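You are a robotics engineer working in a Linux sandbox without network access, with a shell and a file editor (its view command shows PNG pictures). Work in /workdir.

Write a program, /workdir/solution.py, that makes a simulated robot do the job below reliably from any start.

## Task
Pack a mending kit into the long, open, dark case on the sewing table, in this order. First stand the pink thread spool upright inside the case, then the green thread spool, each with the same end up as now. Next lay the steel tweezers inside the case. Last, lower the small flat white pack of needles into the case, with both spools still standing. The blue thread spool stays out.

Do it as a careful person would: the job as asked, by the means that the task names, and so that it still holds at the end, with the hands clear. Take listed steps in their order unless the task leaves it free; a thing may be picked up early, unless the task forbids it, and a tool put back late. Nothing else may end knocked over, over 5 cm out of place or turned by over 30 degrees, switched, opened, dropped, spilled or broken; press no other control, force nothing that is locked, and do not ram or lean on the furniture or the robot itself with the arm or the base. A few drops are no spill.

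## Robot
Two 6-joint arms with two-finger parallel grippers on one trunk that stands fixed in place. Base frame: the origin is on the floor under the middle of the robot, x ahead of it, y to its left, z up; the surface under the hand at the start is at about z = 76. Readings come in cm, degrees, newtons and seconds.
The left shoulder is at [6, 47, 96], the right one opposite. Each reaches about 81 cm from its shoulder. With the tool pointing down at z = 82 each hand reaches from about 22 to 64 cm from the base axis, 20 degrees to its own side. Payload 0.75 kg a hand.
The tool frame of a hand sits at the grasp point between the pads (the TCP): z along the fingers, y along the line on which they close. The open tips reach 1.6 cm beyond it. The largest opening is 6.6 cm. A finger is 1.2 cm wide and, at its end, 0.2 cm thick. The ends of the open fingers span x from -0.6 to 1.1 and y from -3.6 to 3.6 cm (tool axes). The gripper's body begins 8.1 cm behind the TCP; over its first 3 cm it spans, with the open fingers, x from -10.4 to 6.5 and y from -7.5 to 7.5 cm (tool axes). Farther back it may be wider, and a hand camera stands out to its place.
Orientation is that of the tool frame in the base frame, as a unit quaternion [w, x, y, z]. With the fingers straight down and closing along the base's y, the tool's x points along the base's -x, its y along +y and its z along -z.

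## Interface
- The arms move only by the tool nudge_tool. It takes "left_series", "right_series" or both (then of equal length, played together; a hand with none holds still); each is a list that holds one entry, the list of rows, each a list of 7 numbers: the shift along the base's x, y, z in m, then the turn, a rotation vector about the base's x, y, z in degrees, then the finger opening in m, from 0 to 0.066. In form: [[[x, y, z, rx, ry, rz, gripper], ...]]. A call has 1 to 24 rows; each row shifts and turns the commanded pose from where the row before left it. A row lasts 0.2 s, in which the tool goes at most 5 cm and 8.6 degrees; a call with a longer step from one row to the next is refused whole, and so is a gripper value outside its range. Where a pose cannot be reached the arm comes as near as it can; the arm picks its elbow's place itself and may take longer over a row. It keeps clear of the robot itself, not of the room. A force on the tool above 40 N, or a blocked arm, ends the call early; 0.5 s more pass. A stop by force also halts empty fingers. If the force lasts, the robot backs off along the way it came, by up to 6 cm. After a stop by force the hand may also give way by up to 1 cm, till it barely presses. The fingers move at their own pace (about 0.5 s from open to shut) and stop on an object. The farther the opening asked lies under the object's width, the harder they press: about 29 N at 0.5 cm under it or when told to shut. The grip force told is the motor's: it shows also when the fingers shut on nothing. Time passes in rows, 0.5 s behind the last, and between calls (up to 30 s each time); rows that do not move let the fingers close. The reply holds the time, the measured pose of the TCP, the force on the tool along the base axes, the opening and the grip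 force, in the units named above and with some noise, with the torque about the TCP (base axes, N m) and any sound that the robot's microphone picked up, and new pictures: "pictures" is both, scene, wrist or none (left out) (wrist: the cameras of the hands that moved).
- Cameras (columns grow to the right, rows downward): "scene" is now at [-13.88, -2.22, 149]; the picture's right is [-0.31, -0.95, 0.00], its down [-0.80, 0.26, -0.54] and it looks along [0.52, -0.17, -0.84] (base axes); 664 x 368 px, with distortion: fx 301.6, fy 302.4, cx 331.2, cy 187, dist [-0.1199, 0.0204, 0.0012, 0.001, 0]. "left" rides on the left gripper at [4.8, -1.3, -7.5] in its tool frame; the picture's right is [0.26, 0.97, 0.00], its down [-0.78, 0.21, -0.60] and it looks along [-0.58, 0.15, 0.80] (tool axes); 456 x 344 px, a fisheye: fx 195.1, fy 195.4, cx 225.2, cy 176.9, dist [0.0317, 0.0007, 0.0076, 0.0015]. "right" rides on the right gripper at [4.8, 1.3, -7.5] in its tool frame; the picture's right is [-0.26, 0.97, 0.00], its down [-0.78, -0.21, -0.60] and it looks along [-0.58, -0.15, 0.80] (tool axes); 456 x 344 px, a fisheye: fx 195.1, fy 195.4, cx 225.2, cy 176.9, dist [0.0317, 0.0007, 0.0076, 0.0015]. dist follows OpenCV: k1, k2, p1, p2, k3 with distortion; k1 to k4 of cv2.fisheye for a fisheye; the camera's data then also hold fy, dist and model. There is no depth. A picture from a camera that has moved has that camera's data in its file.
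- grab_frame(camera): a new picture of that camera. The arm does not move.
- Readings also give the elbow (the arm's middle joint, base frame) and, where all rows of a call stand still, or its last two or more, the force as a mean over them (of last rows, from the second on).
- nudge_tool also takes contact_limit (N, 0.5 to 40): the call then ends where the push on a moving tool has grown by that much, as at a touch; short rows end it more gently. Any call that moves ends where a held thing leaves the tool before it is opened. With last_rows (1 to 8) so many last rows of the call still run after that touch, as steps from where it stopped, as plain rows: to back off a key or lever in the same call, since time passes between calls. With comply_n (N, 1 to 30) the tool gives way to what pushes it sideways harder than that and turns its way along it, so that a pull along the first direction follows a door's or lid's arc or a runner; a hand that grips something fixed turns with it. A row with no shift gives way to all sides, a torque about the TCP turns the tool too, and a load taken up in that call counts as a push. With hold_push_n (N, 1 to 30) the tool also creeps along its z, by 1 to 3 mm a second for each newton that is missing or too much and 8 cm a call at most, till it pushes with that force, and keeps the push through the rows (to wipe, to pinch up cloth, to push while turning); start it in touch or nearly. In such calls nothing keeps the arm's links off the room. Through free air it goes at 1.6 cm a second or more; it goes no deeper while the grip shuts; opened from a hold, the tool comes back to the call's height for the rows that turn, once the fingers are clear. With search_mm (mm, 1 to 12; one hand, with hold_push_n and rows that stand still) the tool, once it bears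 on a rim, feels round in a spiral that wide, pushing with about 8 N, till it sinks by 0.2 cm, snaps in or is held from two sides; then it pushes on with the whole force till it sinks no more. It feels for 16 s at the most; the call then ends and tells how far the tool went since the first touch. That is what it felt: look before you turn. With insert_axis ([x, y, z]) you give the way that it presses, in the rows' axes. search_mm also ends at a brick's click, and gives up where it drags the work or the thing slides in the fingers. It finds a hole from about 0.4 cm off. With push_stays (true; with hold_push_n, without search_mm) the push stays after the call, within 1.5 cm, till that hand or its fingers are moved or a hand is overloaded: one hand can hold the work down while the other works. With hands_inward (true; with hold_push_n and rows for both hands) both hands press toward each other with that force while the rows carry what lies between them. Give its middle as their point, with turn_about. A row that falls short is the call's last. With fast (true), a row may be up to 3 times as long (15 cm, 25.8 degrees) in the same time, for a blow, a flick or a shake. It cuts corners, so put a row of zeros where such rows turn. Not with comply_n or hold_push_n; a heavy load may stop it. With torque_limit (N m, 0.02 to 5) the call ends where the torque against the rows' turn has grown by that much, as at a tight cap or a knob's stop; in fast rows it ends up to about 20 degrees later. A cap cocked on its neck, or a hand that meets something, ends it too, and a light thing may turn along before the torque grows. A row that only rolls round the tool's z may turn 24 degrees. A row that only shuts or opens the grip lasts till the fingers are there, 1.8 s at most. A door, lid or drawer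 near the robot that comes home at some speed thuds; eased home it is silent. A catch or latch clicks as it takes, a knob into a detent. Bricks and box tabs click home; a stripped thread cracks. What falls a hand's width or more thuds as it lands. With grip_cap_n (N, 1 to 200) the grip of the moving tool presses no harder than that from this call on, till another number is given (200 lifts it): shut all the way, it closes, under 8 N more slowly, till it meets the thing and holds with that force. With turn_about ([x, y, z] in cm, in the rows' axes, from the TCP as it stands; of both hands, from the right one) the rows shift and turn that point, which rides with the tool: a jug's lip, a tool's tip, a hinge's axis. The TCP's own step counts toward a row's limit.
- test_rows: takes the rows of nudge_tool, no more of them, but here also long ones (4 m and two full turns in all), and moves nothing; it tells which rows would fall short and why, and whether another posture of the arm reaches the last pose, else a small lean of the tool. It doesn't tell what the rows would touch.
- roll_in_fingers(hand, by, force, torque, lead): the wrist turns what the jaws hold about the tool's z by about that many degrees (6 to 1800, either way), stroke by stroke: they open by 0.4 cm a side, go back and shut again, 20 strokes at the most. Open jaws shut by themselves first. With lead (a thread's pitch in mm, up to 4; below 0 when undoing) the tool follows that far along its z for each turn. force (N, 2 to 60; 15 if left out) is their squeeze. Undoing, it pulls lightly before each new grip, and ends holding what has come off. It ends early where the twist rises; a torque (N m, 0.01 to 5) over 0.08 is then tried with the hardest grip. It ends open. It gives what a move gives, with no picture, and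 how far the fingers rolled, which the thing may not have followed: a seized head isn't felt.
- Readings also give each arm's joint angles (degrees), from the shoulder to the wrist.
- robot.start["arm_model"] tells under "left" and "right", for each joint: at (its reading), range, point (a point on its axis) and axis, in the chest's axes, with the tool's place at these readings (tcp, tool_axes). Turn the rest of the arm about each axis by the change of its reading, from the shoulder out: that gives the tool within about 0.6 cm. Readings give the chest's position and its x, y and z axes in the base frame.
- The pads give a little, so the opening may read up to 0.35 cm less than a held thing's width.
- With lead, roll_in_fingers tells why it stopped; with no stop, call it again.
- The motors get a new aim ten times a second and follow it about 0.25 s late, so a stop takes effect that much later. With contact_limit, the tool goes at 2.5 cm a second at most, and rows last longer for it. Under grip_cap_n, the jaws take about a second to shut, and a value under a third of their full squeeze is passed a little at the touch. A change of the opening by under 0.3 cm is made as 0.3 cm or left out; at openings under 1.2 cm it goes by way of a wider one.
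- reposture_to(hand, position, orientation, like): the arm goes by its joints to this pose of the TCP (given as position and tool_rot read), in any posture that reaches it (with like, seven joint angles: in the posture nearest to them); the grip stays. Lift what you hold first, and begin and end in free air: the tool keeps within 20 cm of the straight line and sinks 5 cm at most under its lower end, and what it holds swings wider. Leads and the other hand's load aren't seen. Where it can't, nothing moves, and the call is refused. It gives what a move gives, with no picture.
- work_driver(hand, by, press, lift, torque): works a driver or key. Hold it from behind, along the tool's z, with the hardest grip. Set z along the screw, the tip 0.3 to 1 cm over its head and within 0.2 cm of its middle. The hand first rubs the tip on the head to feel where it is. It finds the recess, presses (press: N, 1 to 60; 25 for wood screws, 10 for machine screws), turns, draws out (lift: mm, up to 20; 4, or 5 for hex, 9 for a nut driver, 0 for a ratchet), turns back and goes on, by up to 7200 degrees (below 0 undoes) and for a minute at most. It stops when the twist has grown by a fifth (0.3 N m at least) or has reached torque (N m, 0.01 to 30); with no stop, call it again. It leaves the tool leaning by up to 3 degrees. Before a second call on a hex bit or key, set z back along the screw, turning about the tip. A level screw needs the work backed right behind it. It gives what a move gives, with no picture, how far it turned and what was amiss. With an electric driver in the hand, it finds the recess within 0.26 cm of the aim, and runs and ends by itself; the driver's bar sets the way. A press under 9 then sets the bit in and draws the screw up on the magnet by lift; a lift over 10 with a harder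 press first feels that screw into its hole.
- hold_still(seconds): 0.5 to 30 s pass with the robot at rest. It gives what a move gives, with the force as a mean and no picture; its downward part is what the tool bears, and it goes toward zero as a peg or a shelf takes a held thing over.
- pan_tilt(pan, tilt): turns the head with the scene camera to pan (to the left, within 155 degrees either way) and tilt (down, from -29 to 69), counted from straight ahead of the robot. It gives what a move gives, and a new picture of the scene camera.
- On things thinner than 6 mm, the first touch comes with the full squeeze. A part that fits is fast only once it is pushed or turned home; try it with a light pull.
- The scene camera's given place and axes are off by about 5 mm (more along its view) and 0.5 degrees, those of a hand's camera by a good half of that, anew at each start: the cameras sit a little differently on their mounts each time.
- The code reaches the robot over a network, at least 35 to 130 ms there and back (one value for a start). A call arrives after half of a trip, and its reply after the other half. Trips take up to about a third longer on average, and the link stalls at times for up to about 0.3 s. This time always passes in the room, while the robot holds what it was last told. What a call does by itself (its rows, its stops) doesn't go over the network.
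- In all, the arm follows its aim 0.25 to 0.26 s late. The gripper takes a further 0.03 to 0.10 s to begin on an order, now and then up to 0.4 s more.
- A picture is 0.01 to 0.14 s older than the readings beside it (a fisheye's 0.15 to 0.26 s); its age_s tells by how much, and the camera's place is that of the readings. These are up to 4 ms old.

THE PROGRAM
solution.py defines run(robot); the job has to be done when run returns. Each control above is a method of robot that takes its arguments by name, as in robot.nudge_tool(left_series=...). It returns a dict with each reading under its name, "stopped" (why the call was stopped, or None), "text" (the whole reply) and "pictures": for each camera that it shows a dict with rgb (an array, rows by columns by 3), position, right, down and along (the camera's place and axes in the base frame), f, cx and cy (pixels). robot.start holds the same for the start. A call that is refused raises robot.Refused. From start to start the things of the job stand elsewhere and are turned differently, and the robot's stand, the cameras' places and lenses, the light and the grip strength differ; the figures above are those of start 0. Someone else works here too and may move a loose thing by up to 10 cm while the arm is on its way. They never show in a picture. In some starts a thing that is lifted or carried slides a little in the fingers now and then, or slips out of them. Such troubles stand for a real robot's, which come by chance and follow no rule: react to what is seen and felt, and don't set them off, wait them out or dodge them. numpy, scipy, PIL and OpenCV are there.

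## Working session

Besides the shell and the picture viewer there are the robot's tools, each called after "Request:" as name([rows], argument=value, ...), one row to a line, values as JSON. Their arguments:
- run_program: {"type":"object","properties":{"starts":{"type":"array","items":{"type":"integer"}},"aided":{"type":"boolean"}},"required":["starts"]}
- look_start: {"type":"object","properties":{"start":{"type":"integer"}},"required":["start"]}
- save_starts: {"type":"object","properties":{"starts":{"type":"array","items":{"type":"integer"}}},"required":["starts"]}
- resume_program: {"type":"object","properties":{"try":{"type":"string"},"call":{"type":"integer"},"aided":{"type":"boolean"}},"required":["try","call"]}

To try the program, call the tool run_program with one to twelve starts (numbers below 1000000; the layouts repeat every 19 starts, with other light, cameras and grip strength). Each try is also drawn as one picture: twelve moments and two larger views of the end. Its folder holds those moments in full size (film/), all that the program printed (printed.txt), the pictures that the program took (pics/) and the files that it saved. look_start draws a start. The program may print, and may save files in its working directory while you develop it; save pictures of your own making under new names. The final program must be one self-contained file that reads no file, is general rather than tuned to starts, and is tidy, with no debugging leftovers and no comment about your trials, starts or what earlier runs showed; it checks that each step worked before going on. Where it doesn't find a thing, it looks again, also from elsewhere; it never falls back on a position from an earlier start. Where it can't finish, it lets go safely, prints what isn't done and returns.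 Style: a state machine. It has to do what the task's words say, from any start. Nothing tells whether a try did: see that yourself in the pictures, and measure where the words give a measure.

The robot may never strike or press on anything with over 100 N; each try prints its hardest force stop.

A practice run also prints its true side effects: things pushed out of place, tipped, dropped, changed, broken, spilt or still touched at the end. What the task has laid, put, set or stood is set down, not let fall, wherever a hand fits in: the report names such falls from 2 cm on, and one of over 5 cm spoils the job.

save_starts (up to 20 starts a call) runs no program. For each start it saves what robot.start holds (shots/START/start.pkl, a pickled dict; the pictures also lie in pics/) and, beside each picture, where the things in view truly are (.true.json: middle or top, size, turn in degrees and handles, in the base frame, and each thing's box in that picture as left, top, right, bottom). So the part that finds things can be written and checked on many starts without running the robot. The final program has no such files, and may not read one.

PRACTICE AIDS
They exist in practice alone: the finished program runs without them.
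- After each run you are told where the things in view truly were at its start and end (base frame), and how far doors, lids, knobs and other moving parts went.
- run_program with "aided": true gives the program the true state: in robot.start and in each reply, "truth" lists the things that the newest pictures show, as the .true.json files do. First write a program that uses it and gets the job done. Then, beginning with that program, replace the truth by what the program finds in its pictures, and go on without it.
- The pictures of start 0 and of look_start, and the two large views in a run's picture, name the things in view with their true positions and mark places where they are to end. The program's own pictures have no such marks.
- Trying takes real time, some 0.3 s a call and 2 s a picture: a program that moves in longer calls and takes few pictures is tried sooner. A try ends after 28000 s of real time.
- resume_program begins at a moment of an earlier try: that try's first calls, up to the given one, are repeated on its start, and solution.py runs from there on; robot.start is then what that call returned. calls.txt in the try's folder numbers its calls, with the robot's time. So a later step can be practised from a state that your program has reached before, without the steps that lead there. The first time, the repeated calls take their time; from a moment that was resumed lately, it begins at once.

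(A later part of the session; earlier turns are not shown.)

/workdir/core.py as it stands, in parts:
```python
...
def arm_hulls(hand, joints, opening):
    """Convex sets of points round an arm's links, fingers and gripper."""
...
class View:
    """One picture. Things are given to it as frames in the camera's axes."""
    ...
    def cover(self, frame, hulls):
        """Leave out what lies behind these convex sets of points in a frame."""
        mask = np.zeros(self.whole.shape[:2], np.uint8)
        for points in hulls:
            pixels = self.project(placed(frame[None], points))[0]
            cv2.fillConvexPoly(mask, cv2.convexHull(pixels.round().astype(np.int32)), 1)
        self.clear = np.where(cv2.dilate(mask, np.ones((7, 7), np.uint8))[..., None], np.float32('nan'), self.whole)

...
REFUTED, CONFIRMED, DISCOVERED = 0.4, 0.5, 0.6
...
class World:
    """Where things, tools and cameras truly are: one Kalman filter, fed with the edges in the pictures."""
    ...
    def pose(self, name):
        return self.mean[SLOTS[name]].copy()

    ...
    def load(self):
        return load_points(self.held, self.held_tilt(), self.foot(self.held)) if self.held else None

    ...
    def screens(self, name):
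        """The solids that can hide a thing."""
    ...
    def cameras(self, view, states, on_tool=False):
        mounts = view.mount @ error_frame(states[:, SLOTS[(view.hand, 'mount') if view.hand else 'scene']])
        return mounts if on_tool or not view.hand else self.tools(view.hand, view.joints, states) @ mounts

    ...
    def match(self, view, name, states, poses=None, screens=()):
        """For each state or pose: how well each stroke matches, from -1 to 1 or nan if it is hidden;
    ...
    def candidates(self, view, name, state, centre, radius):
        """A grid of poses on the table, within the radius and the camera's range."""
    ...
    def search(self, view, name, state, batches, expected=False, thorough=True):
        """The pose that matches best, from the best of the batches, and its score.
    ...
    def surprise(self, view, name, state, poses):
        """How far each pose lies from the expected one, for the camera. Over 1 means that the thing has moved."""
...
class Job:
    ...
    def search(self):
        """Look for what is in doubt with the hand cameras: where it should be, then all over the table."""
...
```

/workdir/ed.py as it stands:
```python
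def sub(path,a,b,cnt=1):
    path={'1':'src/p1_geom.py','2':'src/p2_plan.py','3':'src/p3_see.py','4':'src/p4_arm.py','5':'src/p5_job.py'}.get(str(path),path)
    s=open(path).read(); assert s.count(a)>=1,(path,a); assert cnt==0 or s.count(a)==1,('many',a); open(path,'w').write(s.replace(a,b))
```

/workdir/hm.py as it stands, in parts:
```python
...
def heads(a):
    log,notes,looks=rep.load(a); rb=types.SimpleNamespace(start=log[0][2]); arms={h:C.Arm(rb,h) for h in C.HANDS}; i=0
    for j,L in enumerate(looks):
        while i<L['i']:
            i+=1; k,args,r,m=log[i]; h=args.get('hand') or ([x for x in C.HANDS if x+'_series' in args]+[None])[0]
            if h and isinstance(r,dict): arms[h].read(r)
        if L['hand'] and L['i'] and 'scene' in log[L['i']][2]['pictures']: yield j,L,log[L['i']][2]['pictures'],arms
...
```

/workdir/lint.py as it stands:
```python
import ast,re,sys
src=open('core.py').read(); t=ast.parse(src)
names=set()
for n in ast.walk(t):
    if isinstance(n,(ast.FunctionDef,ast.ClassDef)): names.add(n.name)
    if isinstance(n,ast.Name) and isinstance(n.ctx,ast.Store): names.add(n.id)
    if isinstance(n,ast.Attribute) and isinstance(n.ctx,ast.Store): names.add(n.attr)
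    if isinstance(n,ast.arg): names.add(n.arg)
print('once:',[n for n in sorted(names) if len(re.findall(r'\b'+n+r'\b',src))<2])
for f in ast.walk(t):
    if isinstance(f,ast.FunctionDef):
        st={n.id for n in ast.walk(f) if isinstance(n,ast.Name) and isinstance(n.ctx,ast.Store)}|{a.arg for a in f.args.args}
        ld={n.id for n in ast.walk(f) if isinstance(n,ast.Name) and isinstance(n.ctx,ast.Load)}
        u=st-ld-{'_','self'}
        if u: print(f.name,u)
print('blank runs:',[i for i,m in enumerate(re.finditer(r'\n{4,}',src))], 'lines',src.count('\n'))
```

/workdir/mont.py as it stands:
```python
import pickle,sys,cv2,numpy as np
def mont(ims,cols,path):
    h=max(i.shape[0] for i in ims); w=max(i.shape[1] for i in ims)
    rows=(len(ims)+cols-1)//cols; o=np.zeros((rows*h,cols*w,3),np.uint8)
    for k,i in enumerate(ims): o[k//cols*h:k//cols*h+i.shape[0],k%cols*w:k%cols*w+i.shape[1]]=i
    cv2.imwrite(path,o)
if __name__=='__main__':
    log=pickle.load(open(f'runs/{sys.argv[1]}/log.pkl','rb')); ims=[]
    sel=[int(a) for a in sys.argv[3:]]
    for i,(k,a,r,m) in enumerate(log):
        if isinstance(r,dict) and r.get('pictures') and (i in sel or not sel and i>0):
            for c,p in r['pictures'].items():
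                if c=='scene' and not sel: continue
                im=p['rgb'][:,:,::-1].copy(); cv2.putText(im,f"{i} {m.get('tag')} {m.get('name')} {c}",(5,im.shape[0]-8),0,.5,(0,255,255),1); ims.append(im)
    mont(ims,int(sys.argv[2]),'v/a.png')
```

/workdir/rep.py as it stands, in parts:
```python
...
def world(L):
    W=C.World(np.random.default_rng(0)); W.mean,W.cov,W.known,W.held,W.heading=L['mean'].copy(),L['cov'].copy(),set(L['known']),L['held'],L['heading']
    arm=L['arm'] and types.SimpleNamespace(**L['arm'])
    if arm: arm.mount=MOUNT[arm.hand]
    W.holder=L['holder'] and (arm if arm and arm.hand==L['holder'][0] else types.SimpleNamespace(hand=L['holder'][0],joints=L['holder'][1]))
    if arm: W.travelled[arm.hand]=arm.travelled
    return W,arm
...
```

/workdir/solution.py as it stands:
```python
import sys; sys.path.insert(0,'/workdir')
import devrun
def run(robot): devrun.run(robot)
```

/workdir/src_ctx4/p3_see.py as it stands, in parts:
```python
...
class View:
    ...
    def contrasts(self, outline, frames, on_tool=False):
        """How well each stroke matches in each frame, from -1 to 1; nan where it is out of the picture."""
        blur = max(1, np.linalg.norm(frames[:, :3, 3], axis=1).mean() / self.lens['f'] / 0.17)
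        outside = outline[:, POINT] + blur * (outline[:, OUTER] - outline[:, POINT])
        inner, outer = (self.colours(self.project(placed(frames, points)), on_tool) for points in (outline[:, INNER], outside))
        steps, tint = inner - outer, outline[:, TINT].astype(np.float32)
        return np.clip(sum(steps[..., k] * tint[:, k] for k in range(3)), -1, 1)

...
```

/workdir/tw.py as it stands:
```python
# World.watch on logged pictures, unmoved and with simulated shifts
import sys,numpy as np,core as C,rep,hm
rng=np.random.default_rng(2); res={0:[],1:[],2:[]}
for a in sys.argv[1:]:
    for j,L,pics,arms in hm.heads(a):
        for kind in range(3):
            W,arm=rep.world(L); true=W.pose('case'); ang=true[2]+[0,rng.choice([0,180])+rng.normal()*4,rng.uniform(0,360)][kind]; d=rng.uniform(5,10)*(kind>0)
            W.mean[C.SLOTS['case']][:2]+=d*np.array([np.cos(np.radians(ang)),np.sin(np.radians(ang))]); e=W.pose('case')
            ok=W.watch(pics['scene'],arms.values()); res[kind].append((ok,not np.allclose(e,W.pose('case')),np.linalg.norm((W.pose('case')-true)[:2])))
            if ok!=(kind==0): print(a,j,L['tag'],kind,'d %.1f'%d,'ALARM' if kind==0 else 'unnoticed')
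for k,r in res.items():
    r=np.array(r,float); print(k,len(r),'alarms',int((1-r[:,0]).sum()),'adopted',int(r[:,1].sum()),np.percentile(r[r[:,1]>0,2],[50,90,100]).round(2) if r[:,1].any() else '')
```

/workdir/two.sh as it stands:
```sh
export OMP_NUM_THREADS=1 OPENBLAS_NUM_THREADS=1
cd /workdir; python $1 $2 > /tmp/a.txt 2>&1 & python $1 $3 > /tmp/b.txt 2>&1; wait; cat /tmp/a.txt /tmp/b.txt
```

```bash
cd /workdir && sed -n 1305,1850p core.py
```

```text
# ----------------------------------------------------------------------------------- moving an arm

# Friction makes each joint trail its aim by about this much, on the side it came from.
PLAY = np.array([0.08, 1.0, 0.22, 0.08, 0.12, 0.1])
MAX_ROWS = 24


class Setback(Exception):
    """A step did not go as planned."""


class Arm:
    """Moves one arm along joint paths, and leads each joint by its play so that it really gets there."""

    def __init__(self, robot, hand):
        self.robot, self.hand = robot, hand
        self.signs = np.array([-1, 1, 1, -1, 1, -1]) if hand == 'left' else np.ones(6)
        self.grip = FULL_OPEN
        self.position, self.travelled = np.array(robot.start[f'{hand}_position'], float), 0.
        self.read(robot.start)
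        self.mount = np.linalg.inv(frame_of(self.position, self.axes)) @ camera_frame(robot.start['pictures'][hand])
        self.aim, self.side, self.offset = self.joints, np.zeros(6), np.zeros(6)

    def read(self, reply):
        w, x, y, z = reply[f'{self.hand}_tool_rot']
        position = np.array(reply[f'{self.hand}_position'], float)
        self.travelled += np.linalg.norm(position - self.position)
        self.position, self.axes = position, Rotation.from_quat([x, y, z, w]).as_matrix()
        angles = np.delete(reply[f'{self.hand}_joint angles'], 2) * self.signs - [0, 0, 90, 0, 0, 0]
        self.joints = inverse(self.hand, self.position, self.axes, angles)
        self.opening = reply[f'{self.hand}_opening']

    def checked(self, reply, still=False):
        """Take in a reply. A stop of an arm that stands still comes from the friction in its joints."""
        self.read(reply)
        if reply['stopped'] or 'short by' in reply['text']:
            self.aim = None
            if not still:
                raise Setback(f'the {self.hand} arm was ' + ('stopped' if reply['stopped'] else 'short of reach'))
        return reply

    def reposture(self, joints):
        """Go by the joints. This also makes the commanded pose known, after a call that ended early."""
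        aim = joints + self.offset
        position, axes = forward(self.hand, aim)
        x, y, z, w = Rotation.from_matrix(axes).as_quat().tolist()
        like = np.insert((aim + [0, 0, 90, 0, 0, 0]) * self.signs, 2, 0)
        self.side = np.clip((joints - self.joints) / 2, -1, 1)
        self.checked(self.robot.reposture_to(hand=self.hand, position=position.tolist(),
                                             orientation=[w, x, y, z], like=like.tolist()))
        self.aim = aim
        self.offset = np.clip(aim - self.joints - PLAY * self.side, -3, 3)

    def send(self, rows, **options):
        series = [[[*map(float, row), self.grip / 100] for row in rows]]
        return self.checked(self.robot.nudge_tool(**{f'{self.hand}_series': series}, **options), not rows.any())

    def follow(self, path, step):
        """Go through the joint angles of the path, at most step cm a row."""
        if self.aim is None:
            self.reposture(self.joints)
        aims, last = [self.aim], self.joints
        for joints in path:
            self.side = np.clip(self.side + (joints - last) / 0.08, -1, 1)
            aims.append(joints + self.offset + PLAY * self.side)
            last = joints
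        aims = np.vstack([aims[0]] + [joint_line(a, b, 0.25) for a, b in zip(aims, aims[1:])])
        shifts, turns = self.steps(aims)
        lengths = np.maximum(np.linalg.norm(shifts, axis=1) / step, np.linalg.norm(turns, axis=1) / 7)
        lengths = np.r_[0, np.cumsum(lengths + 1e-9)]
        marks = np.linspace(0, lengths[-1], int(lengths[-1]) + 2)
        shifts, turns = self.steps(np.stack([np.interp(marks, lengths, angles) for angles in aims.T], 1))
        rows = np.vstack([np.c_[shifts / 100, turns], np.zeros(6)])
        self.aim = aims[-1]
        for k in range(0, len(rows), MAX_ROWS):
            self.send(rows[k:k + MAX_ROWS])
        trust = 1. if len(rows) > 5 else 0.7
        self.offset += trust * (np.clip(self.aim - self.joints - PLAY * self.side, -3, 3) - self.offset)

    def steps(self, joints):
        positions, axes = forward(self.hand, joints)
        return np.diff(positions, axis=0), spin_of(axes[1:] @ np.swapaxes(axes[:-1], -1, -2))

    def travel(self, route):
        """Go along the corners of a route. Rows cannot lead the wrist through its straight posture."""
        path = []
        for start, end in zip(route, route[1:]):
            if min(start[4], end[4]) < 10 and max(start[4], end[4]) > -10:
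                if path:
                    self.follow(np.vstack(path), 3.5)
                path = []
                self.reposture(end)
            else:
                path.append(joint_line(start, end))
        if path:
            self.follow(np.vstack(path), 3.5)

    def slide_to(self, joints, step):
        """Take the tool in a straight line to where these joint readings have it."""
        position, axes = forward(self.hand, joints)
        share = np.linspace(0, 1, int(np.linalg.norm(position - self.position) / 1.5) + 2)[1:, None]
        between = Rotation.from_rotvec(share * spin_of(axes @ self.axes.T), degrees=True).as_matrix() @ self.axes
        self.follow(inverse(self.hand, self.position + share * (position - self.position), between, self.joints), step)

    def set_grip(self, opening, **options):
        self.grip = float(np.clip(opening, 0, FULL_OPEN))
        for _ in range(4):
            if not self.send(np.zeros((3, 6)), **options)['stopped']:
                return
        raise Setback(f'the {self.hand} fingers were stopped')

    def pictures(self):
        """The head's picture and this hand's."""
        pictures = self.send(np.zeros((1, 6)), pictures='both')['pictures']
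        return pictures['scene'], pictures[self.hand]


# ------------------------------------------------------------------------------------------ the job

MAX_GRASPS = 30
MAX_SETBACKS = 8        # with nothing packed in between
SQUEEZE = 22            # newtons
# Where the head looks for the machine, as (pan, tilt).
GLANCES = ((0, 50), (35, 42), (-35, 42), (0, 35), (70, 42), (-70, 42))
# The middle of the free part of the table, and points that together cover the table, in the machine's frame.
WORK_AREA = np.array([-6., -20, TABLE])
LOOKOUTS = np.vstack([grid((-14, 0, 13), (-9, -27, -45), [TABLE + 1]), grid([-14], (10, 28, 45), [TABLE + 1])])


class Job:
    """The state machine. Each state does one step, checks it, and returns the next state."""

    def __init__(self, robot):
        self.robot = robot
        self.rng = np.random.default_rng(0)
        self.world = World(self.rng)
        self.arms = {hand: Arm(robot, hand) for hand in HANDS}
        self.rest = {hand: self.rest_posture(arm) for hand, arm in self.arms.items()}
        self.first_views = [(robot.start['pictures'][hand], Arm(robot, hand)) for hand in HANDS]
        self.grasps = self.setbacks = 0
        self.packed = []
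        self.doubted = set()            # things that have to be seen before the work goes on
        self.eyes = []                  # where the hand cameras have looked from
        self.arm = self.name = None     # the arm at work, and the thing it works on
        self.pick = self.place = None   # the planned holds
        self.places = {}                # the hands and holds planned for all that is still to be packed
        self.case_then = None           # where the case stood when the place was planned
        self.way = None                 # the hold on whose way out the tool is

    def run(self):
        state = self.survey
        while state:
            try:
                state = state()
            except (Setback, self.robot.Refused) as trouble:
                print(f'Setback: {trouble}')
                self.setbacks += 1
                state = self.recover if self.setbacks <= MAX_SETBACKS else self.give_up

    # States

    def survey(self):
        """Look over the table from the head, with the arms out of the way."""
        for arm in self.arms.values():
            self.park(arm)
        for pan, tilt in GLANCES:
            if 'machine' not in self.world.known:
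                self.glance(pan, tilt, ['machine'])
        if 'machine' not in self.world.known:
            raise Setback('cannot find the sewing table')
        x, y, z = from_frame(self.world.pose('machine'), WORK_AREA) - self.robot.start['pictures']['scene']['position']
        self.glance(*np.degrees([np.arctan2(y, x), np.arctan2(-z, np.hypot(x, y))]), SIZE)
        while self.first_views:
            self.world.look(*self.first_views.pop(), set(SIZE) - self.world.known)
        self.doubted |= {'case', *ORDER} - self.world.known
        if self.world.glimpse is not None:
            self.doubted.add('tweezers')
        return self.calibrate

    def calibrate(self):
        """Let each hand's camera see known things, till it is clear how its tool truly stands."""
        for name in ('case', *ORDER):
            for arm in self.arms.values():
                if name in self.world.known and not self.world.held and self.world.unsure(arm):
                    self.look_at(self.world.spot(name)[:3] + UP, [arm.hand])
        return self.search

    def search(self):
        """Look for what is in doubt with the hand cameras: where it should be, then all over the table."""
        for name in ('case', *ORDER):
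            last = self.world.pose(name)
            if self.find(name):
                continue
            if name in SPOOLS or name not in self.packed:
                raise Setback(f'cannot find the {TITLE[name]}')
            # A flat thing that was let go in the case, and is nowhere else, lies hidden there.
            self.world.reset(name, last, (0.5, 0.5, 5))
            self.doubted.remove(name)
        return self.replan if self.world.held else self.plan

    def plan(self):
        """Choose the hand, the grip and the place for the next thing."""
        self.packed = [name for name in self.packed if self.world.in_case(name)]
        names = [name for name in ORDER if name not in self.packed]
        if not names:
            return self.finish
        self.name, self.grasps = names[0], self.grasps + 1
        if self.grasps > MAX_GRASPS:
            return self.give_up
        grips = {}
        for k, name in enumerate(names):
            solids = self.world.solids(names[:k + 1], self.world.in_case(name))
            grips[name] = {(hand, tilt): entry for hand in HANDS for tilt, entry in
                           table_holds(name, hand, self.world.spot(name), solids, self.rng).items()}
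        own = grips[self.name]
        if not own and self.world.in_case(self.name):
            self.packed.append(self.name)
            return self.plan
        if not own:
            raise Setback(f'no way to grip the {TITLE[self.name]}')
        costs = {name: self.grip_costs(found) for name, found in grips.items()}
        hand, self.place = self.choose(costs)
        grip = hand, self.place[TILT]
        if costs[self.name][grip] >= REGRASP_COST:
            grip, self.place = self.stopover({key: entry[0] for key, entry in own.items()}, grip)
        self.use(grip[0])
        self.pick = own[grip][1]
        return self.approach

    def approach(self):
        """Hover over the thing and look at it again."""
        self.arm.set_grip(pick_opening(self.name))
        self.hover(self.pick)
        self.aim_at_thing(3)
        return self.descend

    def descend(self):
        """Come close to the thing and look once more."""
        self.move_along(self.pick, first_leg(self.name) + 1.5)
        self.aim_at_thing(1.2)
        return self.grasp

    def grasp(self):
        """Take the thing and lift it."""
        self.move_along(self.pick, first_leg(self.name), tolerance=0.2)
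        self.touch_down(self.pick, 0)
        self.arm.set_grip(0, grip_cap_n=SQUEEZE)
        self.check_grip()
        self.world.take(self.name, self.arm)
        self.withdraw()
        self.check_grip()
        return self.carry

    def carry(self):
        """Hover over the place, and look at it and at the thing in the fingers."""
        self.hover(self.place)
        self.aim_at_place()
        return self.lower

    def replan(self):
        """Choose another place for the thing in the hand: in the case, or else on the table."""
        costs = {name: self.grip_costs({}) for name in ORDER if name not in self.packed}
        costs[self.name] = {(self.arm.hand, self.world.held_tilt()): 0.}
        try:
            self.place = self.choose(costs)[1]
        except Setback:
            self.place = self.table_place()
        return self.carry

    def lower(self):
        """Bring the thing close to its support and look once more."""
        self.move_along(self.place, HOVER - 1, tolerance=0.2)
        self.move_along(self.place, 4., tolerance=0.25)
        self.aim_at_place()
        return self.set_down

    def set_down(self):
        """Let the thing touch, open the fingers and draw them out."""
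        self.move_along(self.place, 1., tolerance=0.2)
        self.touch_down(self.place, 0.1)
        self.check_grip()
        self.arm.set_grip(self.opening_at(self.place))
        self.world.release()
        if self.place[Z] > TABLE:
            self.packed.append(self.name)
            self.setbacks = 0
        self.doubted |= {self.name, *self.packed}
        self.withdraw()
        return self.inspect

    def inspect(self):
        """See that the thing is where it was put, and that all that was packed before is still in place."""
        if not self.world.held:
            self.arm.set_grip(FULL_OPEN)
        self.look()
        return self.search

    def finish(self):
        for arm in self.arms.values():
            self.park(arm)
        print('The kit is packed.')

    def recover(self):
        """Get the tool clear after a setback. Then look again: from here if it was a small one, else from afar."""
        is_small = self.setbacks == 1 and self.arm and 'case' not in self.doubted
        if self.world.held and not self.gripping():
            self.world.release()
            self.doubted |= set(self.packed)
        if self.name:
            self.doubted |= {'case', self.name} - {self.world.held}
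            if not self.world.held and self.way is not None:
                self.arm.set_grip(self.opening_at(self.way))
            self.withdraw()
        return self.inspect if is_small and self.world.known >= self.doubted else self.survey

    def give_up(self):
        """Tell what is not done, put down what is in the hand, and get clear."""
        undone = [TITLE[name] for name in ORDER if name not in self.packed or name in self.doubted]
        print('Not packed, or not seen to be: ' + (', '.join(undone) or 'nothing'))
        try:
            self.withdraw()
            if self.world.held and self.gripping():
                self.place = self.table_place()
                self.hover(self.place)
                self.set_down()
            for arm in self.arms.values():
                arm.set_grip(FULL_OPEN)
                self.park(arm)
        except (Setback, self.robot.Refused) as trouble:
            print(f'Could not get clear: {trouble}')

    # Planning

    @staticmethod
    def grip_costs(grips):
        """What each hand and tilt costs beyond the best grip. Any can be had by way of a second grasp."""
        least = min([cost for cost, _ in grips.values()], default=0)
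        return {(hand, tilt): min(grips.get((hand, tilt), [np.inf])[0] - least, REGRASP_COST)
                for hand in HANDS for tilt in TILTS}

    def choose(self, grip_costs):
        """The hand and the hold in the case for the first of these things, with room for the others."""
        self.case_then = self.world.pose('case')
        solids = self.world.solids(list(grip_costs), open_case=True)
        self.places = plan_places(grip_costs, self.case_then, solids, self.places, self.rng, self.world.foot(self.name))
        if self.name not in self.places:
            raise Setback(f'no room in the case for the {TITLE[self.name]}')
        return self.places[self.name]

    def stopover(self, grips, wanted):
        """The grip and the place on the table from which the thing can be taken with the wanted grip."""
        solids = self.world.solids([self.name])
        spots = table_spots(self.name, self.world.pose('machine'), solids, self.world.pose(self.name))
        grip, place = plan_regrasp(self.name, grips, wanted, spots, solids, self.rng)
        if grip is None:
            raise Setback(f'no place on the table to take the {TITLE[self.name]} anew')
        return grip, place

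    def table_place(self):
        """A hold that puts the held thing on the table, as near as may be."""
        solids, tilts = self.world.solids(), np.array([self.world.held_tilt()])
        for spot in table_spots(self.name, self.world.pose('machine'), solids, self.arm.position):
            found = table_holds(self.name, self.arm.hand, spot, solids, self.rng, tilts, self.world.foot(self.name), 0)
            for cost, hold in found.values():
                if cost < REGRASP_COST:
                    return hold
        raise Setback(f'no place on the table for the {TITLE[self.name]}')

    def opening_at(self, hold):
        return release_opening(self.name) if hold[Z] > TABLE else pick_opening(self.name)

    # Moving

    @staticmethod
    def rest_posture(arm):
        """Raised and drawn in, and turned outward so that the head sees the table."""
        outward = np.sign(SHOULDER[arm.hand][1])
        waist = outward * max(outward * arm.joints[0], 15)
        position = SHOULDER[arm.hand] + turn(2, waist) @ [18, 0, 20]
        return inverse(arm.hand, position, tool_axes(waist, 0))

    def park(self, arm):
        rest = self.rest[arm.hand]
        if np.abs(arm.joints - rest).max() < 8:
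            return
        if 'machine' in self.world.known:
            self.travel(arm, rest)
        else:
            arm.reposture(arm.joints)
            arm.travel([arm.joints, np.r_[arm.joints[0], rest[1:5], arm.joints[5]], rest])

    def use(self, hand):
        """Work with this hand from now on, with the other one out of the way."""
        if self.arm and self.arm.hand != hand:
            self.park(self.arm)
        self.arm = self.arms[hand]

    def travel(self, arm, goal):
        offsets = self.world.offsets(arm.hand)
        route = plan_route(arm.hand, arm.joints + offsets, goal, arm.opening, self.world.solids(),
                           self.world.load(), self.rng)
        if route is None:
            raise Setback(f'no free way for the {arm.hand} arm')
        self.way = None
        arm.travel(np.array(route) - offsets)

    def posture(self, hold, back, like):
        """The true joint angles at which the tool is so far back from a hold."""
        pose = hold_pose(self.name, self.arm.hand, hold, back, self.world.foot(self.name))
        return self.world.joints_for(self.arm.hand, *pose, like)

    def reading(self, hold, back):
        return self.posture(hold, back, self.arm.joints) - self.world.offsets(self.arm.hand)

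    def distance_to(self, joints):
        return np.linalg.norm(forward(self.arm.hand, joints)[0] - self.arm.position)

    def how_far_back(self, hold):
        return min(np.arange(0, HOVER, 0.15), key=lambda back: self.distance_to(self.reading(hold, back)))

    def hover(self, hold):
        self.travel(self.arm, self.posture(hold, HOVER, self.posture(hold, 0, None)))
        self.way = hold

    def move_along(self, hold, back, tolerance=None):
        """Move on a hold's way out; with a tolerance, go on till the readings agree."""
        self.way, corner, now = hold, first_leg(self.name), self.how_far_back(hold)
        if min(back, now) + 0.3 < corner < max(back, now) - 0.3:
            self.arm.slide_to(self.reading(hold, corner), 1. if now < corner else 1.5)
        self.arm.slide_to(self.reading(hold, back), 1. if back < corner else 1.5)
        for _ in range(0 if tolerance is None else 3):
            goal = self.reading(hold, min(back, self.how_far_back(hold)))
            if self.distance_to(goal) < tolerance:
                break
            self.arm.slide_to(goal, 1.)

    def touch_down(self, hold, overshoot):
        """Go all the way to a hold. Only the height is corrected there, so that nothing is dragged along."""
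        self.move_along(hold, -overshoot)
        goal = self.reading(hold, -overshoot)
        if self.arm.position[2] - forward(self.arm.hand, goal)[0][2] > 0.2 + overshoot:
            self.arm.slide_to(goal, 1.)

    def withdraw(self):
        if self.way is not None:
            self.move_along(self.way, HOVER)

    def gripping(self):
        return 0.5 * SIZE[self.name][1] < self.arm.opening < SIZE[self.name][1] + 0.4

    def check_grip(self):
        if not self.gripping():
            raise Setback(f'the fingers do not hold the {TITLE[self.name]}')

    def check_case(self):
        if 'case' in self.doubted:
            raise Setback('the case must have been moved')

    # Looking

    def glance(self, pan, tilt, wanted):
        picture = self.robot.pan_tilt(pan=float(pan), tilt=float(np.clip(tilt, 0, 68)))['pictures']['scene']
        self.world.watch(picture, self.arms.values())
        self.world.look(picture, None, wanted)

    def look(self, *wanted):
        """Look with the hand's camera, while the head keeps an eye on the case."""
        from_head, from_hand = self.arm.pictures()
        case_stays = self.world.watch(from_head, self.arms.values())
        self.doubted -= set(self.world.look(from_hand, self.arm, self.doubted.union(wanted)))
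        if not case_stays or 'case' in self.world.missed:
            self.doubted.add('case')
        self.eyes.append(self.arm.position + self.arm.axes @ LENS)

    def look_at(self, point, hands=HANDS):
        """Look at a point from a new place, if there is one within reach."""
        arms = [self.arm] if self.world.held else [self.arms[hand] for hand in hands]
        for arm in sorted(arms, key=lambda arm: np.linalg.norm(SHOULDER[arm.hand] - point) - 30 * (arm is self.arm)):
            goal = vantage(arm.hand, arm.joints, point, arm.opening, self.world.solids(),
                           self.world.solids(open_case=True), self.world.load(), self.eyes[-3:], self.rng)
            if goal is not None:
                self.use(arm.hand)
                self.travel(arm, goal)
                return self.look()

    def confirm(self, name):
        """Whether a thing is beyond doubt, after looking at its place from up to three sides."""
        for _ in range(3):
            if name in self.doubted & self.world.known:
                self.look_at(self.world.spot(name)[:3] + UP)
        return name not in self.doubted

    def find(self, name):
        """Whether a thing is beyond doubt, after looking all over the table and the case if need be."""
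        points = list(from_frame(self.world.pose('machine'), LOOKOUTS))
        if 'case' in self.world.known:
            points += list(from_frame(self.world.pose('case'), grid((-7, 7), [0], [FLOOR + 1])))
        last = self.world.pose(name)[:2] if self.world.pose(name).any() else points[0][:2]
        points.sort(key=lambda point: -np.linalg.norm(point[:2] - last))
        while not self.confirm(name):
            self.world.known.discard(name)
            if not points:
                return False
            self.look_at(points.pop())
        return True

    def aim_at_thing(self, leeway):
        """Look, and bring the planned grasp up to date, unless the thing is off by more than the leeway."""
        self.look(self.name)
        self.check_case()
        spot, hold, is_spool = self.world.spot(self.name), self.pick.copy(), self.name in SPOOLS
        hold[:3] = spot[:3]
        hold[YAW] += 0 if is_spool else wrap(spot[3] - hold[YAW], 180)
        if self.name in self.world.missed or np.linalg.norm(hold[:2] - self.pick[:2]) > leeway \
                or abs(hold[YAW] - self.pick[YAW]) > 15:
            raise Setback(f'the {TITLE[self.name]} must have been moved')
        steps = np.array([0, 0, 0, 3 * is_spool, 0, 0, is_spool, 0.1, 0.15, 0.15])
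        self.pick = self.refit(hold, steps, self.world.solids([self.name], self.world.in_case(self.name)))

    def aim_at_place(self):
        """Look, and bring the planned place up to date."""
        self.look()
        self.check_grip()
        self.check_case()
        in_case, is_flat = self.place[Z] > TABLE, self.name not in SPOOLS
        hold, case = self.place.copy(), self.world.pose('case')
        hold[TILT] = self.world.held_tilt()
        if in_case:
            hold[:3] = from_frame(case, to_frame(self.case_then, hold[:3]))
            hold[YAW] += case[2] - self.case_then[2]
        if np.linalg.norm(hold[:2] - self.place[:2]) > 2:
            raise Setback('the case is not where it was thought to be')
        steps = np.array([0.25, 0.25, 0.1 * is_flat * in_case, 2, 0, is_flat, is_flat, 0, 0, 0])
        self.place, self.case_then = self.refit(hold, steps, self.world.solids(open_case=in_case)), case

    def refit(self, hold, steps, solids):
        hold = polish(self.name, self.arm.hand, hold, steps, self.opening_at(hold), solids, self.rng,
                      self.world.foot(self.name))
        if hold is None:
            raise Setback(f'there is too little room round the {TITLE[self.name]}')
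        return hold


def run(robot):
    Job(robot).run()
```

```bash
cd /workdir && python hm.py 025_start135:14,15
```

```text
(no output)
```

View /workdir/v/a.png

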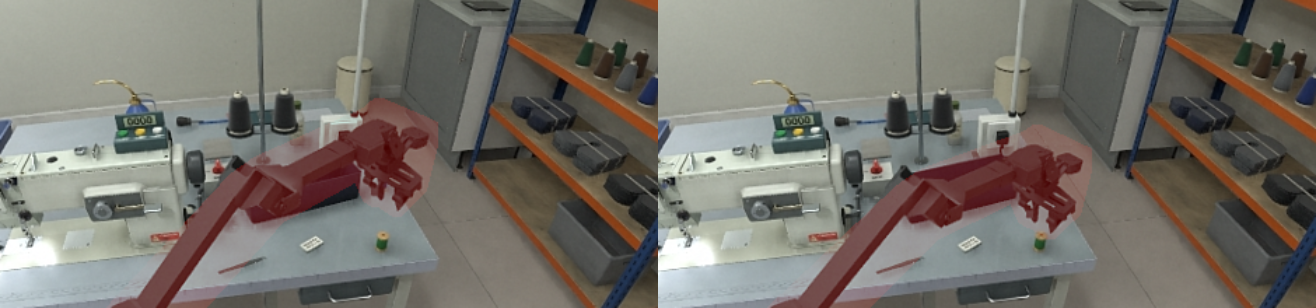

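```bash
cd /workdir && sed -n 600,690p core.py && sed -n 916,1041p core.py
```

```text
WHITE, WOOD = LIGHT / 0.25 + WARM / 0.3, (WARM - BLUE) / 0.6

# An outline is a list of strokes. Each has a point on an edge, the edge's direction, a point to either side,
# a tint, and the normals of two faces: the edge shows where just one of them is turned to the camera.
POINT, ALONG, INNER, OUTER, TINT, FACE_A, FACE_B = range(7)


def strokes(points, along, outward, tint, depths, faces=(UP, -UP)):
    points, outward = np.asarray(points, float), unit(np.asarray(outward, float))
    return np.stack(np.broadcast_arrays(points, along, points - depths[0] * outward, points + depths[1] * outward,
                                        tint, *faces), -2)


def paired(half, signs):
    """The strokes, each followed by its mirror image."""
    mirrored = half * signs
    mirrored[:, TINT] = half[:, TINT]
    return np.stack([half, mirrored], 1).reshape(-1, 7, 3)


def arc(centre, radius, angles, tint, depths):
    outward = turn(2, angles) @ [1, 0, 0]
    return strokes(centre + radius * outward, np.cross(UP, outward), outward, tint, depths)


def spool_outline(top, thread):
    """The top flange and the sides of the thread, for a camera toward the spool's x."""
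    heights = np.array([0.8, 1.5, 2.2, 2.9])
    past_top = np.c_[heights - 4.3, 0 * heights, 0 * heights + 1.4]
    flange = paired(arc(4.3 * UP, 1.4, np.arange(0, 180, 22.5), top, (0.4, 0.45)), [-1, -1, 1])
    flange[:, FACE_A], flange[:, FACE_B] = (-0.3, 0, 1), 0
    sides = strokes(grid([0], [1.25], heights), UP, [0, 1, 0], thread, (0.5, 0.55), (UP, past_top))
    return np.vstack([flange, paired(sides, [1, -1, 1])])


def tweezers_outline():
    x, tint = np.linspace(-5.4, 4.6, 11), WARM / 0.05
    half = np.interp(x, (1.8, 3.5, 6), (0.45, 0.33, 0.03))
    sides = strokes(np.c_[x, half, 0 * x + 0.55], np.c_[0 * x + 1, np.gradient(half, x), 0 * x], [0, 1, 0], tint,
                    (np.minimum(half, 0.19)[:, None], 0.28))
    butt = strokes(grid([-6], (0.05, 0.15, 0.25), [0.45]), [0, 1, 0], [-1, 0, 0], tint, (0.35, 0.4))
    tip = strokes(grid((5.6, 5.8), [0], [0.6]), [0, 1, 0], [1, 0, 0], tint, (0.8, 0.5))
    return paired(np.vstack([sides, butt, tip]), [1, -1, 1])


def pack_outline():
    length, width, height = SIZE['pack']
    return paired(np.vstack([
        strokes(grid(np.linspace(-2.3, 2.3, 6), [width / 2], [height]), [1, 0, 0], [0, 1, 0], WHITE, (0.22, 0.45)),
        strokes(grid([length / 2], np.linspace(-1.1, 1.1, 4), [height]), [0, 1, 0], [1, 0, 0], WHITE, (0.22, 0.45))]),
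        [-1, -1, 1])


def case_outline():
    (length, width, height), tint, depths = SIZE['case'], -LIGHT / 0.7, (1., 1.)
    x, y, _ = np.eye(3)
    parts = []
    for level, face in ((height, UP), (0, -UP)):
        parts += [strokes(grid(np.linspace(-14, 14, 17), [width / 2], [level]), x, y, tint, depths, (face, y)),
                  strokes(grid([length / 2], np.linspace(-3.9, 3.9, 7), [level]), y, x, tint, depths, (face, x))]
    return paired(np.vstack(parts), [-1, -1, 1])


KNOB = np.array([16.5, -5.3, 82.4])


def machine_outline():
    """The red knob, the three keys, and the red label on the pillar."""
    around, depths, label = np.arange(0, 360, 45), (0.6, 0.6), WARM / 0.4
    keys = [arc(np.array([2.6, y, 102.7]), 1.15, around, tint, depths)
            for y, tint in ((7.5, LIGHT / 0.5), (11.4, WOOD), (15.2, GREEN / 0.2))]
    return np.vstack(keys + [
        arc(KNOB, 1.6, np.linspace(50, 310, 10), WARM / 0.5, depths),
        strokes(grid([-5.4], (7.2, 9.2, 11.2), [79.3]), [0, 1, 0], UP, label, depths),
        strokes(grid([-5.4], (7.2, 9.2, 11.2), [77.0]), [0, 1, 0], -UP, label, depths),
        strokes(grid([-5.4], [6.2], (77.7, 78.6)), UP, [0, -1, 0], label, depths)])


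def finger_outline(opening):
    """Three edges of each finger, in the tool frame."""
    parts = []
    for start, end, shares, outward in (
            ((0.86, 0.03, 1.6), (-0.105, 0.03, 1.6), np.linspace(0.25, 0.75, 3), (0, -1, 1)),
            ((-0.105, 0.03, 1.6), (-1.59, 0.03, -5.5), np.linspace(0.05, 0.6, 7), (-1, -1, 0)),
            ((0.86, 0.21, 1.6), (1.81, 2.13, -3), np.linspace(0.05, 0.7, 7), (1, 1, 1))):
        along = np.subtract(end, start)
        points = start + shares[:, None] * along + [0, opening / 2, 0]
        parts.append(strokes(points, unit(along), outward, -LIGHT / 0.8, (0.2, 0.2)))
    return paired(np.vstack(parts), [1, -1, 1])


    # Frames, for many states at once

    def tools(self, hand, joints, states):
        frames = frame_of(*forward(hand, joints + states[:, SLOTS[hand, 'joints']]))
        return frames @ error_frame(states[:, SLOTS[hand, 'slack']])

    def cameras(self, view, states, on_tool=False):
        mounts = view.mount @ error_frame(states[:, SLOTS[(view.hand, 'mount') if view.hand else 'scene']])
        return mounts if on_tool or not view.hand else self.tools(view.hand, view.joints, states) @ mounts

    def frames(self, name, poses):
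        """The frames of a thing at these poses: in the base frame, or if it is held in the tool frame."""
        if name == self.held:
            axes = np.swapaxes(tool_axes(0, poses[:, 2]), 1, 2) @ turn(2, self.heading)
            return frame_of(np.insert(poses[:, :2], 1, 0, axis=1), axes)
        heights = {'machine': 0., 'case': TABLE}.get(name, TABLE + WALL * self.inside(poses))
        return frame_of(np.c_[poses[:, :2], heights + 0 * poses[:, 0]], turn(2, poses[:, 2] * (name not in SPOOLS)))

    def relative(self, view, name, states, poses=None):
        """The frames of a thing, or of the fingers, in the camera's axes."""
        to_camera = np.linalg.inv(self.cameras(view, states, name in ('fingers', self.held)))
        if name == 'fingers':
            return to_camera
        return to_camera @ self.frames(name, states[:, SLOTS[name]] if poses is None else poses)

    @staticmethod
    def facing(name, frames):
        """Frames that turn a spool's outline toward the camera."""
        if name not in SPOOLS:
            return np.eye(4)[None]
        x, y, _ = -np.einsum('nji,nj->in', frames[:, :3, :3], frames[:, :3, 3])
        return frame_of(np.zeros(3), turn(2, np.degrees(np.arctan2(y, x))))

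    # Matching outlines

    def match(self, view, name, states, poses=None, screens=()):
        """For each state or pose: how well each stroke matches, from -1 to 1 or nan if it is hidden;
        which strokes are edges; and the tints that they are matched by."""
        outline = finger_outline(view.opening) if name == 'fingers' else OUTLINES[name]
        frames = self.relative(view, name, states, poses)
        if name in SPOOLS:
            frames = frames @ self.facing(name, frames)
        showing = view.showing(outline, frames)
        steps = np.moveaxis(view.steps(outline, frames, name in ('fingers', self.held)), -1, 0)
        hidden = ~showing
        if len(screens):
            camera = self.cameras(view, states[:1])[0]
            hidden |= blocked(camera[:3, 3], placed(camera @ frames, outline[:, POINT]), screens)
        steps = np.where(hidden, np.float32('nan'), np.ascontiguousarray(steps))
        tints = outline[:, TINT].T[:, None].astype(np.float32)
        if name == 'tweezers':
            # Steel may look lighter or darker than what it lies on, but it does so on both of its sides.
            # Where it glares, it loses its warm tint.
            lighter = steps.mean(0)
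            glare = (lighter > 0.1) & (np.sum(tints * steps, 0) < 0)
            tints = tints * ~glare + np.sign(lighter[:, ::2] + lighter[:, 1::2]).repeat(2, 1) / 0.9
        return np.clip(np.sum(tints * steps, 0), -1, 1), showing, tints

    def score(self, view, name, states, poses=None, screens=()):
        """How well a thing matches, up to 1. What is mostly hidden cannot match well."""
        contrasts, showing, _ = self.match(view, name, states, poses, screens)
        seen = ~np.isnan(contrasts)
        if name in SMALL:
            contrasts = np.fmin(contrasts[:, ::2], contrasts[:, 1::2]).repeat(2, 1)
        share = seen.sum(1) / np.maximum(showing.sum(1), 1)
        return np.where(seen, contrasts, 0).sum(1) / np.maximum(seen.sum(1), 1) * discount(name, share)

    def eye(self, view, state):
        return self.cameras(view, state[None])[0, :3, 3]

    def in_range(self, view, state, poses, slant=2.2):
        """Whether each place on the table is near enough, and not seen at too flat an angle."""
        x, y, height = self.eye(view, state) - TABLE * UP
        return np.hypot(np.linalg.norm(poses[..., :2] - [x, y], axis=-1), height) < min(view.range, slant * height)

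    def share_in_view(self, view, name, state):
        if name in SMALL and not self.in_range(view, state, self.pose(name), 5 if name in SPOOLS else 2.5):
            return 0.
        contrasts, showing, _ = self.match(view, name, state[None], None, self.screens(name))
        return np.sum(~np.isnan(contrasts)) / max(showing.sum(), 1)

    def align(self, view, state, key, names):
        """The state with one camera's errors changed so that these things match best."""
        slot = SLOTS[key]
        root = np.linalg.cholesky(self.cov[slot, slot]).T

        def score(draws):
            states = np.tile(state, (len(draws), 1))
            states[:, slot] += draws @ root
            return sum((2 if name == 'case' else 1) * self.score(view, name, states) for name in names) \
                - 0.01 * np.sum(draws ** 2, 1)

        aligned = state.copy()
        aligned[slot] += climb(score, self.rng.normal(0, 1.2, (4000, 6)), 0.3 * np.eye(6), self.rng, 7)[0] @ root
        return aligned

    def candidates(self, view, name, state, centre, radius):
        """A grid of poses on the table, within the radius and the camera's range."""
        along, across, turning = STRIDES[name]
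        offsets = grid(np.arange(-radius, radius, along), np.arange(-radius, radius, across), [0])
        offsets = offsets[np.linalg.norm(offsets, axis=1) < radius]
        x0, x1, y0, y1 = FREE_TOP
        for yaw in np.arange(0, 180, turning):
            points = from_frame((*centre[:2], yaw), offsets)
            x, y, _ = to_frame(self.pose('machine'), points).T
            poses = points[self.in_range(view, state, points) & (x > x0) & (x < x1) & (y > y0) & (y < y1)] + yaw * UP
            yield from np.array_split(poses, len(poses) // 20000 + 1) if len(poses) else ()

    def knob_candidates(self, view, state):
        """Poses of the machine that put its knob on something red."""
        points = grid(np.arange(20, 120, 0.6), np.arange(-110, 110, 0.6), KNOB[2:])
        pixels = view.project(placed(np.linalg.inv(self.cameras(view, state[None])), points))
        redness = np.concatenate([view.colours(part)[0] for part in np.array_split(pixels, 4, 1)]) @ (WARM + BLUE / 3)
        points = points[np.argsort(-np.nan_to_num(redness))[:500]]
        for yaw in np.arange(0, 360, STRIDES['machine'][2]):
            yield (points - turn(2, yaw) @ KNOB) * [1, 1, 0] + yaw * UP

    def free(self, name, poses):
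        """Whether the thing could be at these poses, for the machine and the other things."""
        others = fixed_solids(self.pose('machine'))
        if name != 'case':
            others += [thing_solid(other, self.pose(other), TABLE) for other in self.loose([name, 'tweezers'])]
            others += case_walls(self.pose('case'), WALL) if 'case' in self.known else []
        spine = grid(np.linspace(-0.4, 0.4, 13) * (SIZE[name][0] - SIZE[name][1]) * (name != 'case'), [0], [0.3])
        return clearance(np.moveaxis(placed(self.frames(name, poses), spine), 0, -1), others) > 0.2
```

```bash
cd /workdir && cat > tw7.py <<'EOF'
# statistics of World.watch internals
import sys,pickle,numpy as np,core as C,rep,hm
rng=np.random.default_rng(5); rows=[]
def stats(self,picture,arms):
    view,state,expected=C.View(picture),self.mean.copy(),self.pose('case')
    view.cover(np.linalg.inv(self.cameras(view,state[None])[0]),[h for a in arms for h in C.arm_hulls(a.hand,a.joints,a.opening)])
    draws=expected+self.rng.normal(size=(400,3))*[.4,.4,2]
    near,ns=self.search(view,'case',state,[draws],True)
    far,score=self.search(view,'case',state,[draws,*self.candidates(view,'case',state,expected,14)])
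    c,show,_=self.match(view,'case',state[None],np.array([near,far]),self.screens('case'))
    v=np.nansum(2*np.clip(c,0,1)-1,1); n=(~np.isnan(c)).sum(1); bad=(c<0.25).sum(1)
    return [*v,*n,*bad,ns,score,self.surprise(view,'case',state,far[None])[0],np.linalg.norm((far-true)[:2])]
for a in sys.argv[1:]:
    for j,L,pics,arms in hm.heads(a):
        for kind in (0,0,0,1,2):
            W,arm=rep.world(L); W.rng=np.random.default_rng(rng.integers(1e9)); true=W.pose('case'); ang=true[2]+[0,rng.choice([0,180])+rng.normal()*4,rng.uniform(0,360)][kind]; d=rng.uniform(5,10)*(kind>0)
            W.mean[C.SLOTS['case']][:2]+=d*np.array([np.cos(np.radians(ang)),np.sin(np.radians(ang))])
            rows.append((a,j,L['tag'],kind,d,stats(W,pics['scene'],arms.values())))
pickle.dump(rows,open('/tmp/tw7_%s.pkl'%sys.argv[1],'wb'))
EOF
time bash two.sh tw7.py "025_start122 025_start124 025_start135" "025_start123 025_start125 025_start126"
python - <<'EOF'
import pickle,glob,numpy as np
np.set_printoptions(precision=2,suppress=True,linewidth=150)
rows=sum([pickle.load(open(f,'rb')) for f in glob.glob('/tmp/tw7_*.pkl')],[])
print(len(rows))
print('nearv farv nN nF badN badF ns fs surprise err')
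for r in rows:
    s=np.array(r[5]); alarm=s[1]>=s[0]+3 and s[8]>=1
    if r[3]==0 and s[8]>=1: print('UNMOVED',alarm,r[:3],s)
for r in rows:
    s=np.array(r[5]); alarm=s[1]>=s[0]+3 and s[8]>=1
    if r[3]>0 and (not alarm or s[7]<0.6 or s[9]>1.5): print('moved',alarm,r[:4],round(r[4],1),s)
EOF
```

```text
795
nearv farv nN nF badN badF ns fs surprise err
UNMOVED False ('025_start122', 24, 'approach') [12.   11.11 12.   16.    0.    1.    0.45  0.47  1.01  0.53]
UNMOVED False ('025_start122', 24, 'approach') [12.   11.22 12.   16.    0.    1.    0.45  0.47  1.11  0.27]
UNMOVED False ('025_start124', 5, 'descend') [ 9.95  9.42 10.   13.    0.    0.    0.4   0.42  1.06  1.43]
UNMOVED False ('025_start124', 16, 'approach') [10.   11.   10.   11.    0.    0.    0.4   0.43  2.25  2.62]
UNMOVED False ('025_start124', 16, 'approach') [10.   10.76 10.   11.    0.    0.    0.4   0.42  2.5   2.15]
UNMOVED False ('025_start124', 16, 'approach') [10.   11.   10.   11.    0.    0.    0.4   0.43  2.28  2.69]
UNMOVED False ('025_start135', 14, 'approach') [ 7.    7.57  7.   11.    0.    0.    0.29  0.36  2.73  4.56]
UNMOVED False ('025_start135', 14, 'approach') [ 7.    7.5   7.   11.    0.    0.    0.29  0.36  2.31  2.96]
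UNMOVED False ('025_start135', 14, 'approach') [ 7.    8.19  7.   10.    0.    0.    0.29  0.36  3.16  6.35]
UNMOVED True ('025_start135', 15, 'descend') [ 2.61  5.84  3.   11.    0.    0.    0.13  0.33  5.61 12.99]
UNMOVED True ('025_start135', 15, 'descend') [ 2.69  6.01  3.   11.    0.    0.    0.13  0.33  5.65 13.02]
UNMOVED True ('025_start135', 15, 'descend') [ 2.64  5.96  3.   11.    0.    0.    0.13  0.33  5.69 13.13]
moved True ('025_start122', 24, 'approach', 1) 8.9 [ 3.1  11.19 22.   16.    5.    0.    0.38  0.47  4.09  1.27]
moved True ('025_start122', 24, 'approach', 2) 5.2 [-3.78 11.46 16.   16.   10.    0.    0.18  0.48  2.71  1.24]
moved True ('025_start124', 4, 'approach', 1) 7.3 [ 5.54 13.   11.   13.    0.    0.    0.29  0.48  3.54  0.32]
moved True ('025_start124', 4, 'approach', 2) 6.8 [ 3.   13.    3.   13.    0.    0.    0.14  0.48  3.04  0.59]
moved True ('025_start124', 5, 'descend', 1) 6.7 [ 4.81  9.49  9.   13.    0.    0.    0.28  0.42  3.56  1.48]
moved True ('025_start124', 5, 'descend', 2) 8.8 [-15.03   9.3   19.    13.    15.     0.     0.01   0.42   3.7    1.48]
moved True ('025_start124', 16, 'approach', 1) 9.8 [ 0.   11.    0.   11.    0.    0.   -0.    0.43  5.3   2.6 ]
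moved True ('025_start124', 16, 'approach', 2) 9.6 [-2.84 10.47  6.   11.    5.    0.    0.05  0.42  4.76  0.82]
moved True ('025_start135', 14, 'approach', 1) 8.6 [ 2.79  7.54  4.   13.    0.    1.    0.14  0.38  2.77  6.44]
moved True ('025_start135', 14, 'approach', 2) 9.6 [-13.27   7.45  16.    13.    13.     1.     0.04   0.38   6.03   6.41]
moved False ('025_start135', 15, 'descend', 1) 9.5 [ 0.    1.47  0.   13.    0.    4.   -0.    0.27  4.66  2.31]
moved False ('025_start135', 15, 'descend', 2) 6.7 [ 0.   -2.69  0.   22.    0.   10.   -0.    0.3   7.2   7.31]
moved True ('025_start135', 25, 'approach', 1) 7.8 [-6.53 15.    9.   15.    7.    0.    0.03  0.53  3.87  1.15]
moved True ('025_start135', 25, 'approach', 2) 7.8 [-18.82  15.    21.    15.    20.     0.    -0.03   0.53   2.89   1.2 ]
moved True ('025_start123', 9, 'approach', 1) 9.6 [-8.42 12.68 23.   13.   16.    0.    0.1   0.48  4.12  1.36]
moved True ('025_start123', 9, 'approach', 2) 8.3 [-4.44 12.7   6.   13.    4.    0.    0.03  0.48  4.4   1.29]
moved True ('025_start123', 10, 'descend', 1) 6.1 [ 3.62 15.99 22.   16.    9.    0.    0.36  0.56  2.38  1.03]
moved True ('025_start123', 10, 'descend', 2) 6.8 [ 0.99 16.   14.   16.    5.    0.    0.07  0.56  3.49  1.01]
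moved True ('025_start123', 21, 'approach', 1) 5.4 [ 0.    7.79  0.   14.    0.    1.   -0.    0.39  3.27  3.16]
moved True ('025_start123', 21, 'approach', 2) 6.4 [-2.96  7.82 15.   14.    8.    1.    0.17  0.4   4.18  3.34]
moved True ('025_start123', 34, 'approach', 1) 8.9 [-7.28  8.97 13.    9.    9.    0.    0.    0.37  4.81  1.03]
moved True ('025_start123', 34, 'approach', 2) 9.5 [ 0.    9.    0.    9.    0.    0.   -0.    0.37  4.23  1.01]
moved True ('025_start125', 9, 'approach', 1) 5.3 [ 2.    8.88  4.   10.    1.    0.    0.13  0.37  2.54  1.58]
moved True ('025_start125', 9, 'approach', 2) 8.3 [-1.86  8.69  2.   10.    2.    0.    0.    0.37  4.61  1.5 ]
moved True ('025_start126', 23, 'lower', 1) 6.6 [-1.39 14.51 21.   15.    8.    0.    0.26  0.52  2.98  1.01]
moved True ('025_start126', 23, 'lower', 2) 8.3 [-10.48  14.65  27.    15.    16.     0.     0.19   0.53   4.05   1.14]
moved True ('025_start126', 24, 'inspect', 1) 5.8 [ 0.94 16.48 24.   18.   11.    0.    0.31  0.58  2.46  0.81]
moved True ('025_start126', 24, 'inspect', 2) 6.4 [-23.53  16.52  25.    18.    25.     0.    -0.19   0.58   2.93   0.78]
real	2m10.560s
user	3m48.555s
sys	0m10.956s
```

```bash
cd /workdir && python - <<'EOF'
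from ed import sub
sub(3,'''        if far_votes < near_votes + 3 or self.surprise(view, 'case', state, far[None]) < 1:
            return True
''','''        is_telling = score > CONFIRMED or np.sum(contrasts[0] < 0.25) > 1
        if not is_telling or far_votes < near_votes + 3 or self.surprise(view, 'case', state, far[None]) < 1:
            return True
''')
sub(3,'''        place and the best place round about.
''','''        place and the best place round about. That it is hidden behind an arm tells nothing.
''')
EOF
sh build.sh; python lint.py; awk 'length>120' core.py; bash two.sh tw.py "025_start122 025_start124 025_start135" "025_start123 025_start125 025_start126"; cat rewrap.py; cat again.txt
```

```text
once: []
blank runs: [] lines 1851
025_start122 24 approach 1 d 5.8 unnoticed
025_start124 4 approach 1 d 8.9 unnoticed
025_start124 5 descend 1 d 6.5 unnoticed
025_start124 5 descend 2 d 7.2 unnoticed
025_start135 14 approach 1 d 9.7 unnoticed
025_start135 14 approach 2 d 7.7 unnoticed
025_start135 15 descend 1 d 6.5 unnoticed
0 74 alarms 0 adopted 0 
1 74 alarms 69 adopted 66 [ 0.2  0.6  0.6]
2 74 alarms 72 adopted 66 [ 0.2  0.6  0.6]
025_start123 9 approach 1 d 6.0 unnoticed
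025_start123 21 approach 1 d 8.9 unnoticed
025_start125 9 approach 2 d 5.4 unnoticed
0 85 alarms 0 adopted 0 
1 85 alarms 83 adopted 78 [ 0.2  0.3  0.6]
2 85 alarms 84 adopted 78 [ 0.2  0.4  2.1]
import sys,pickle,glob,numpy as np; sys.path.insert(0,'/workdir')
import devrun
class Again:
    "resumed at call 1: hand the program the true start, and the resumed reply for its first call"
    def __init__(s,robot,n):
        s.r=robot; s.Refused=robot.Refused; s.first=robot.start; s.start=pickle.load(open(f'/workdir/shots/{n}/start.pkl','rb'))
    def __getattr__(s,k):
        if s.first is not None:
            r,s.first=s.first,None
            return lambda **a:r
        return getattr(s.r,k)
def run(robot): devrun.run(Again(robot,int(open('/workdir/again.txt').read())))
105
```

```bash
cd /workdir && cp rewrap.py solution.py; echo 120 > again.txt; ls runs | tail -12
```

```text
021_start105
021_start113
021_start116
021_start120
023_start120
024_start105
025_start122
025_start123
025_start124
025_start125
025_start126
025_start135
```

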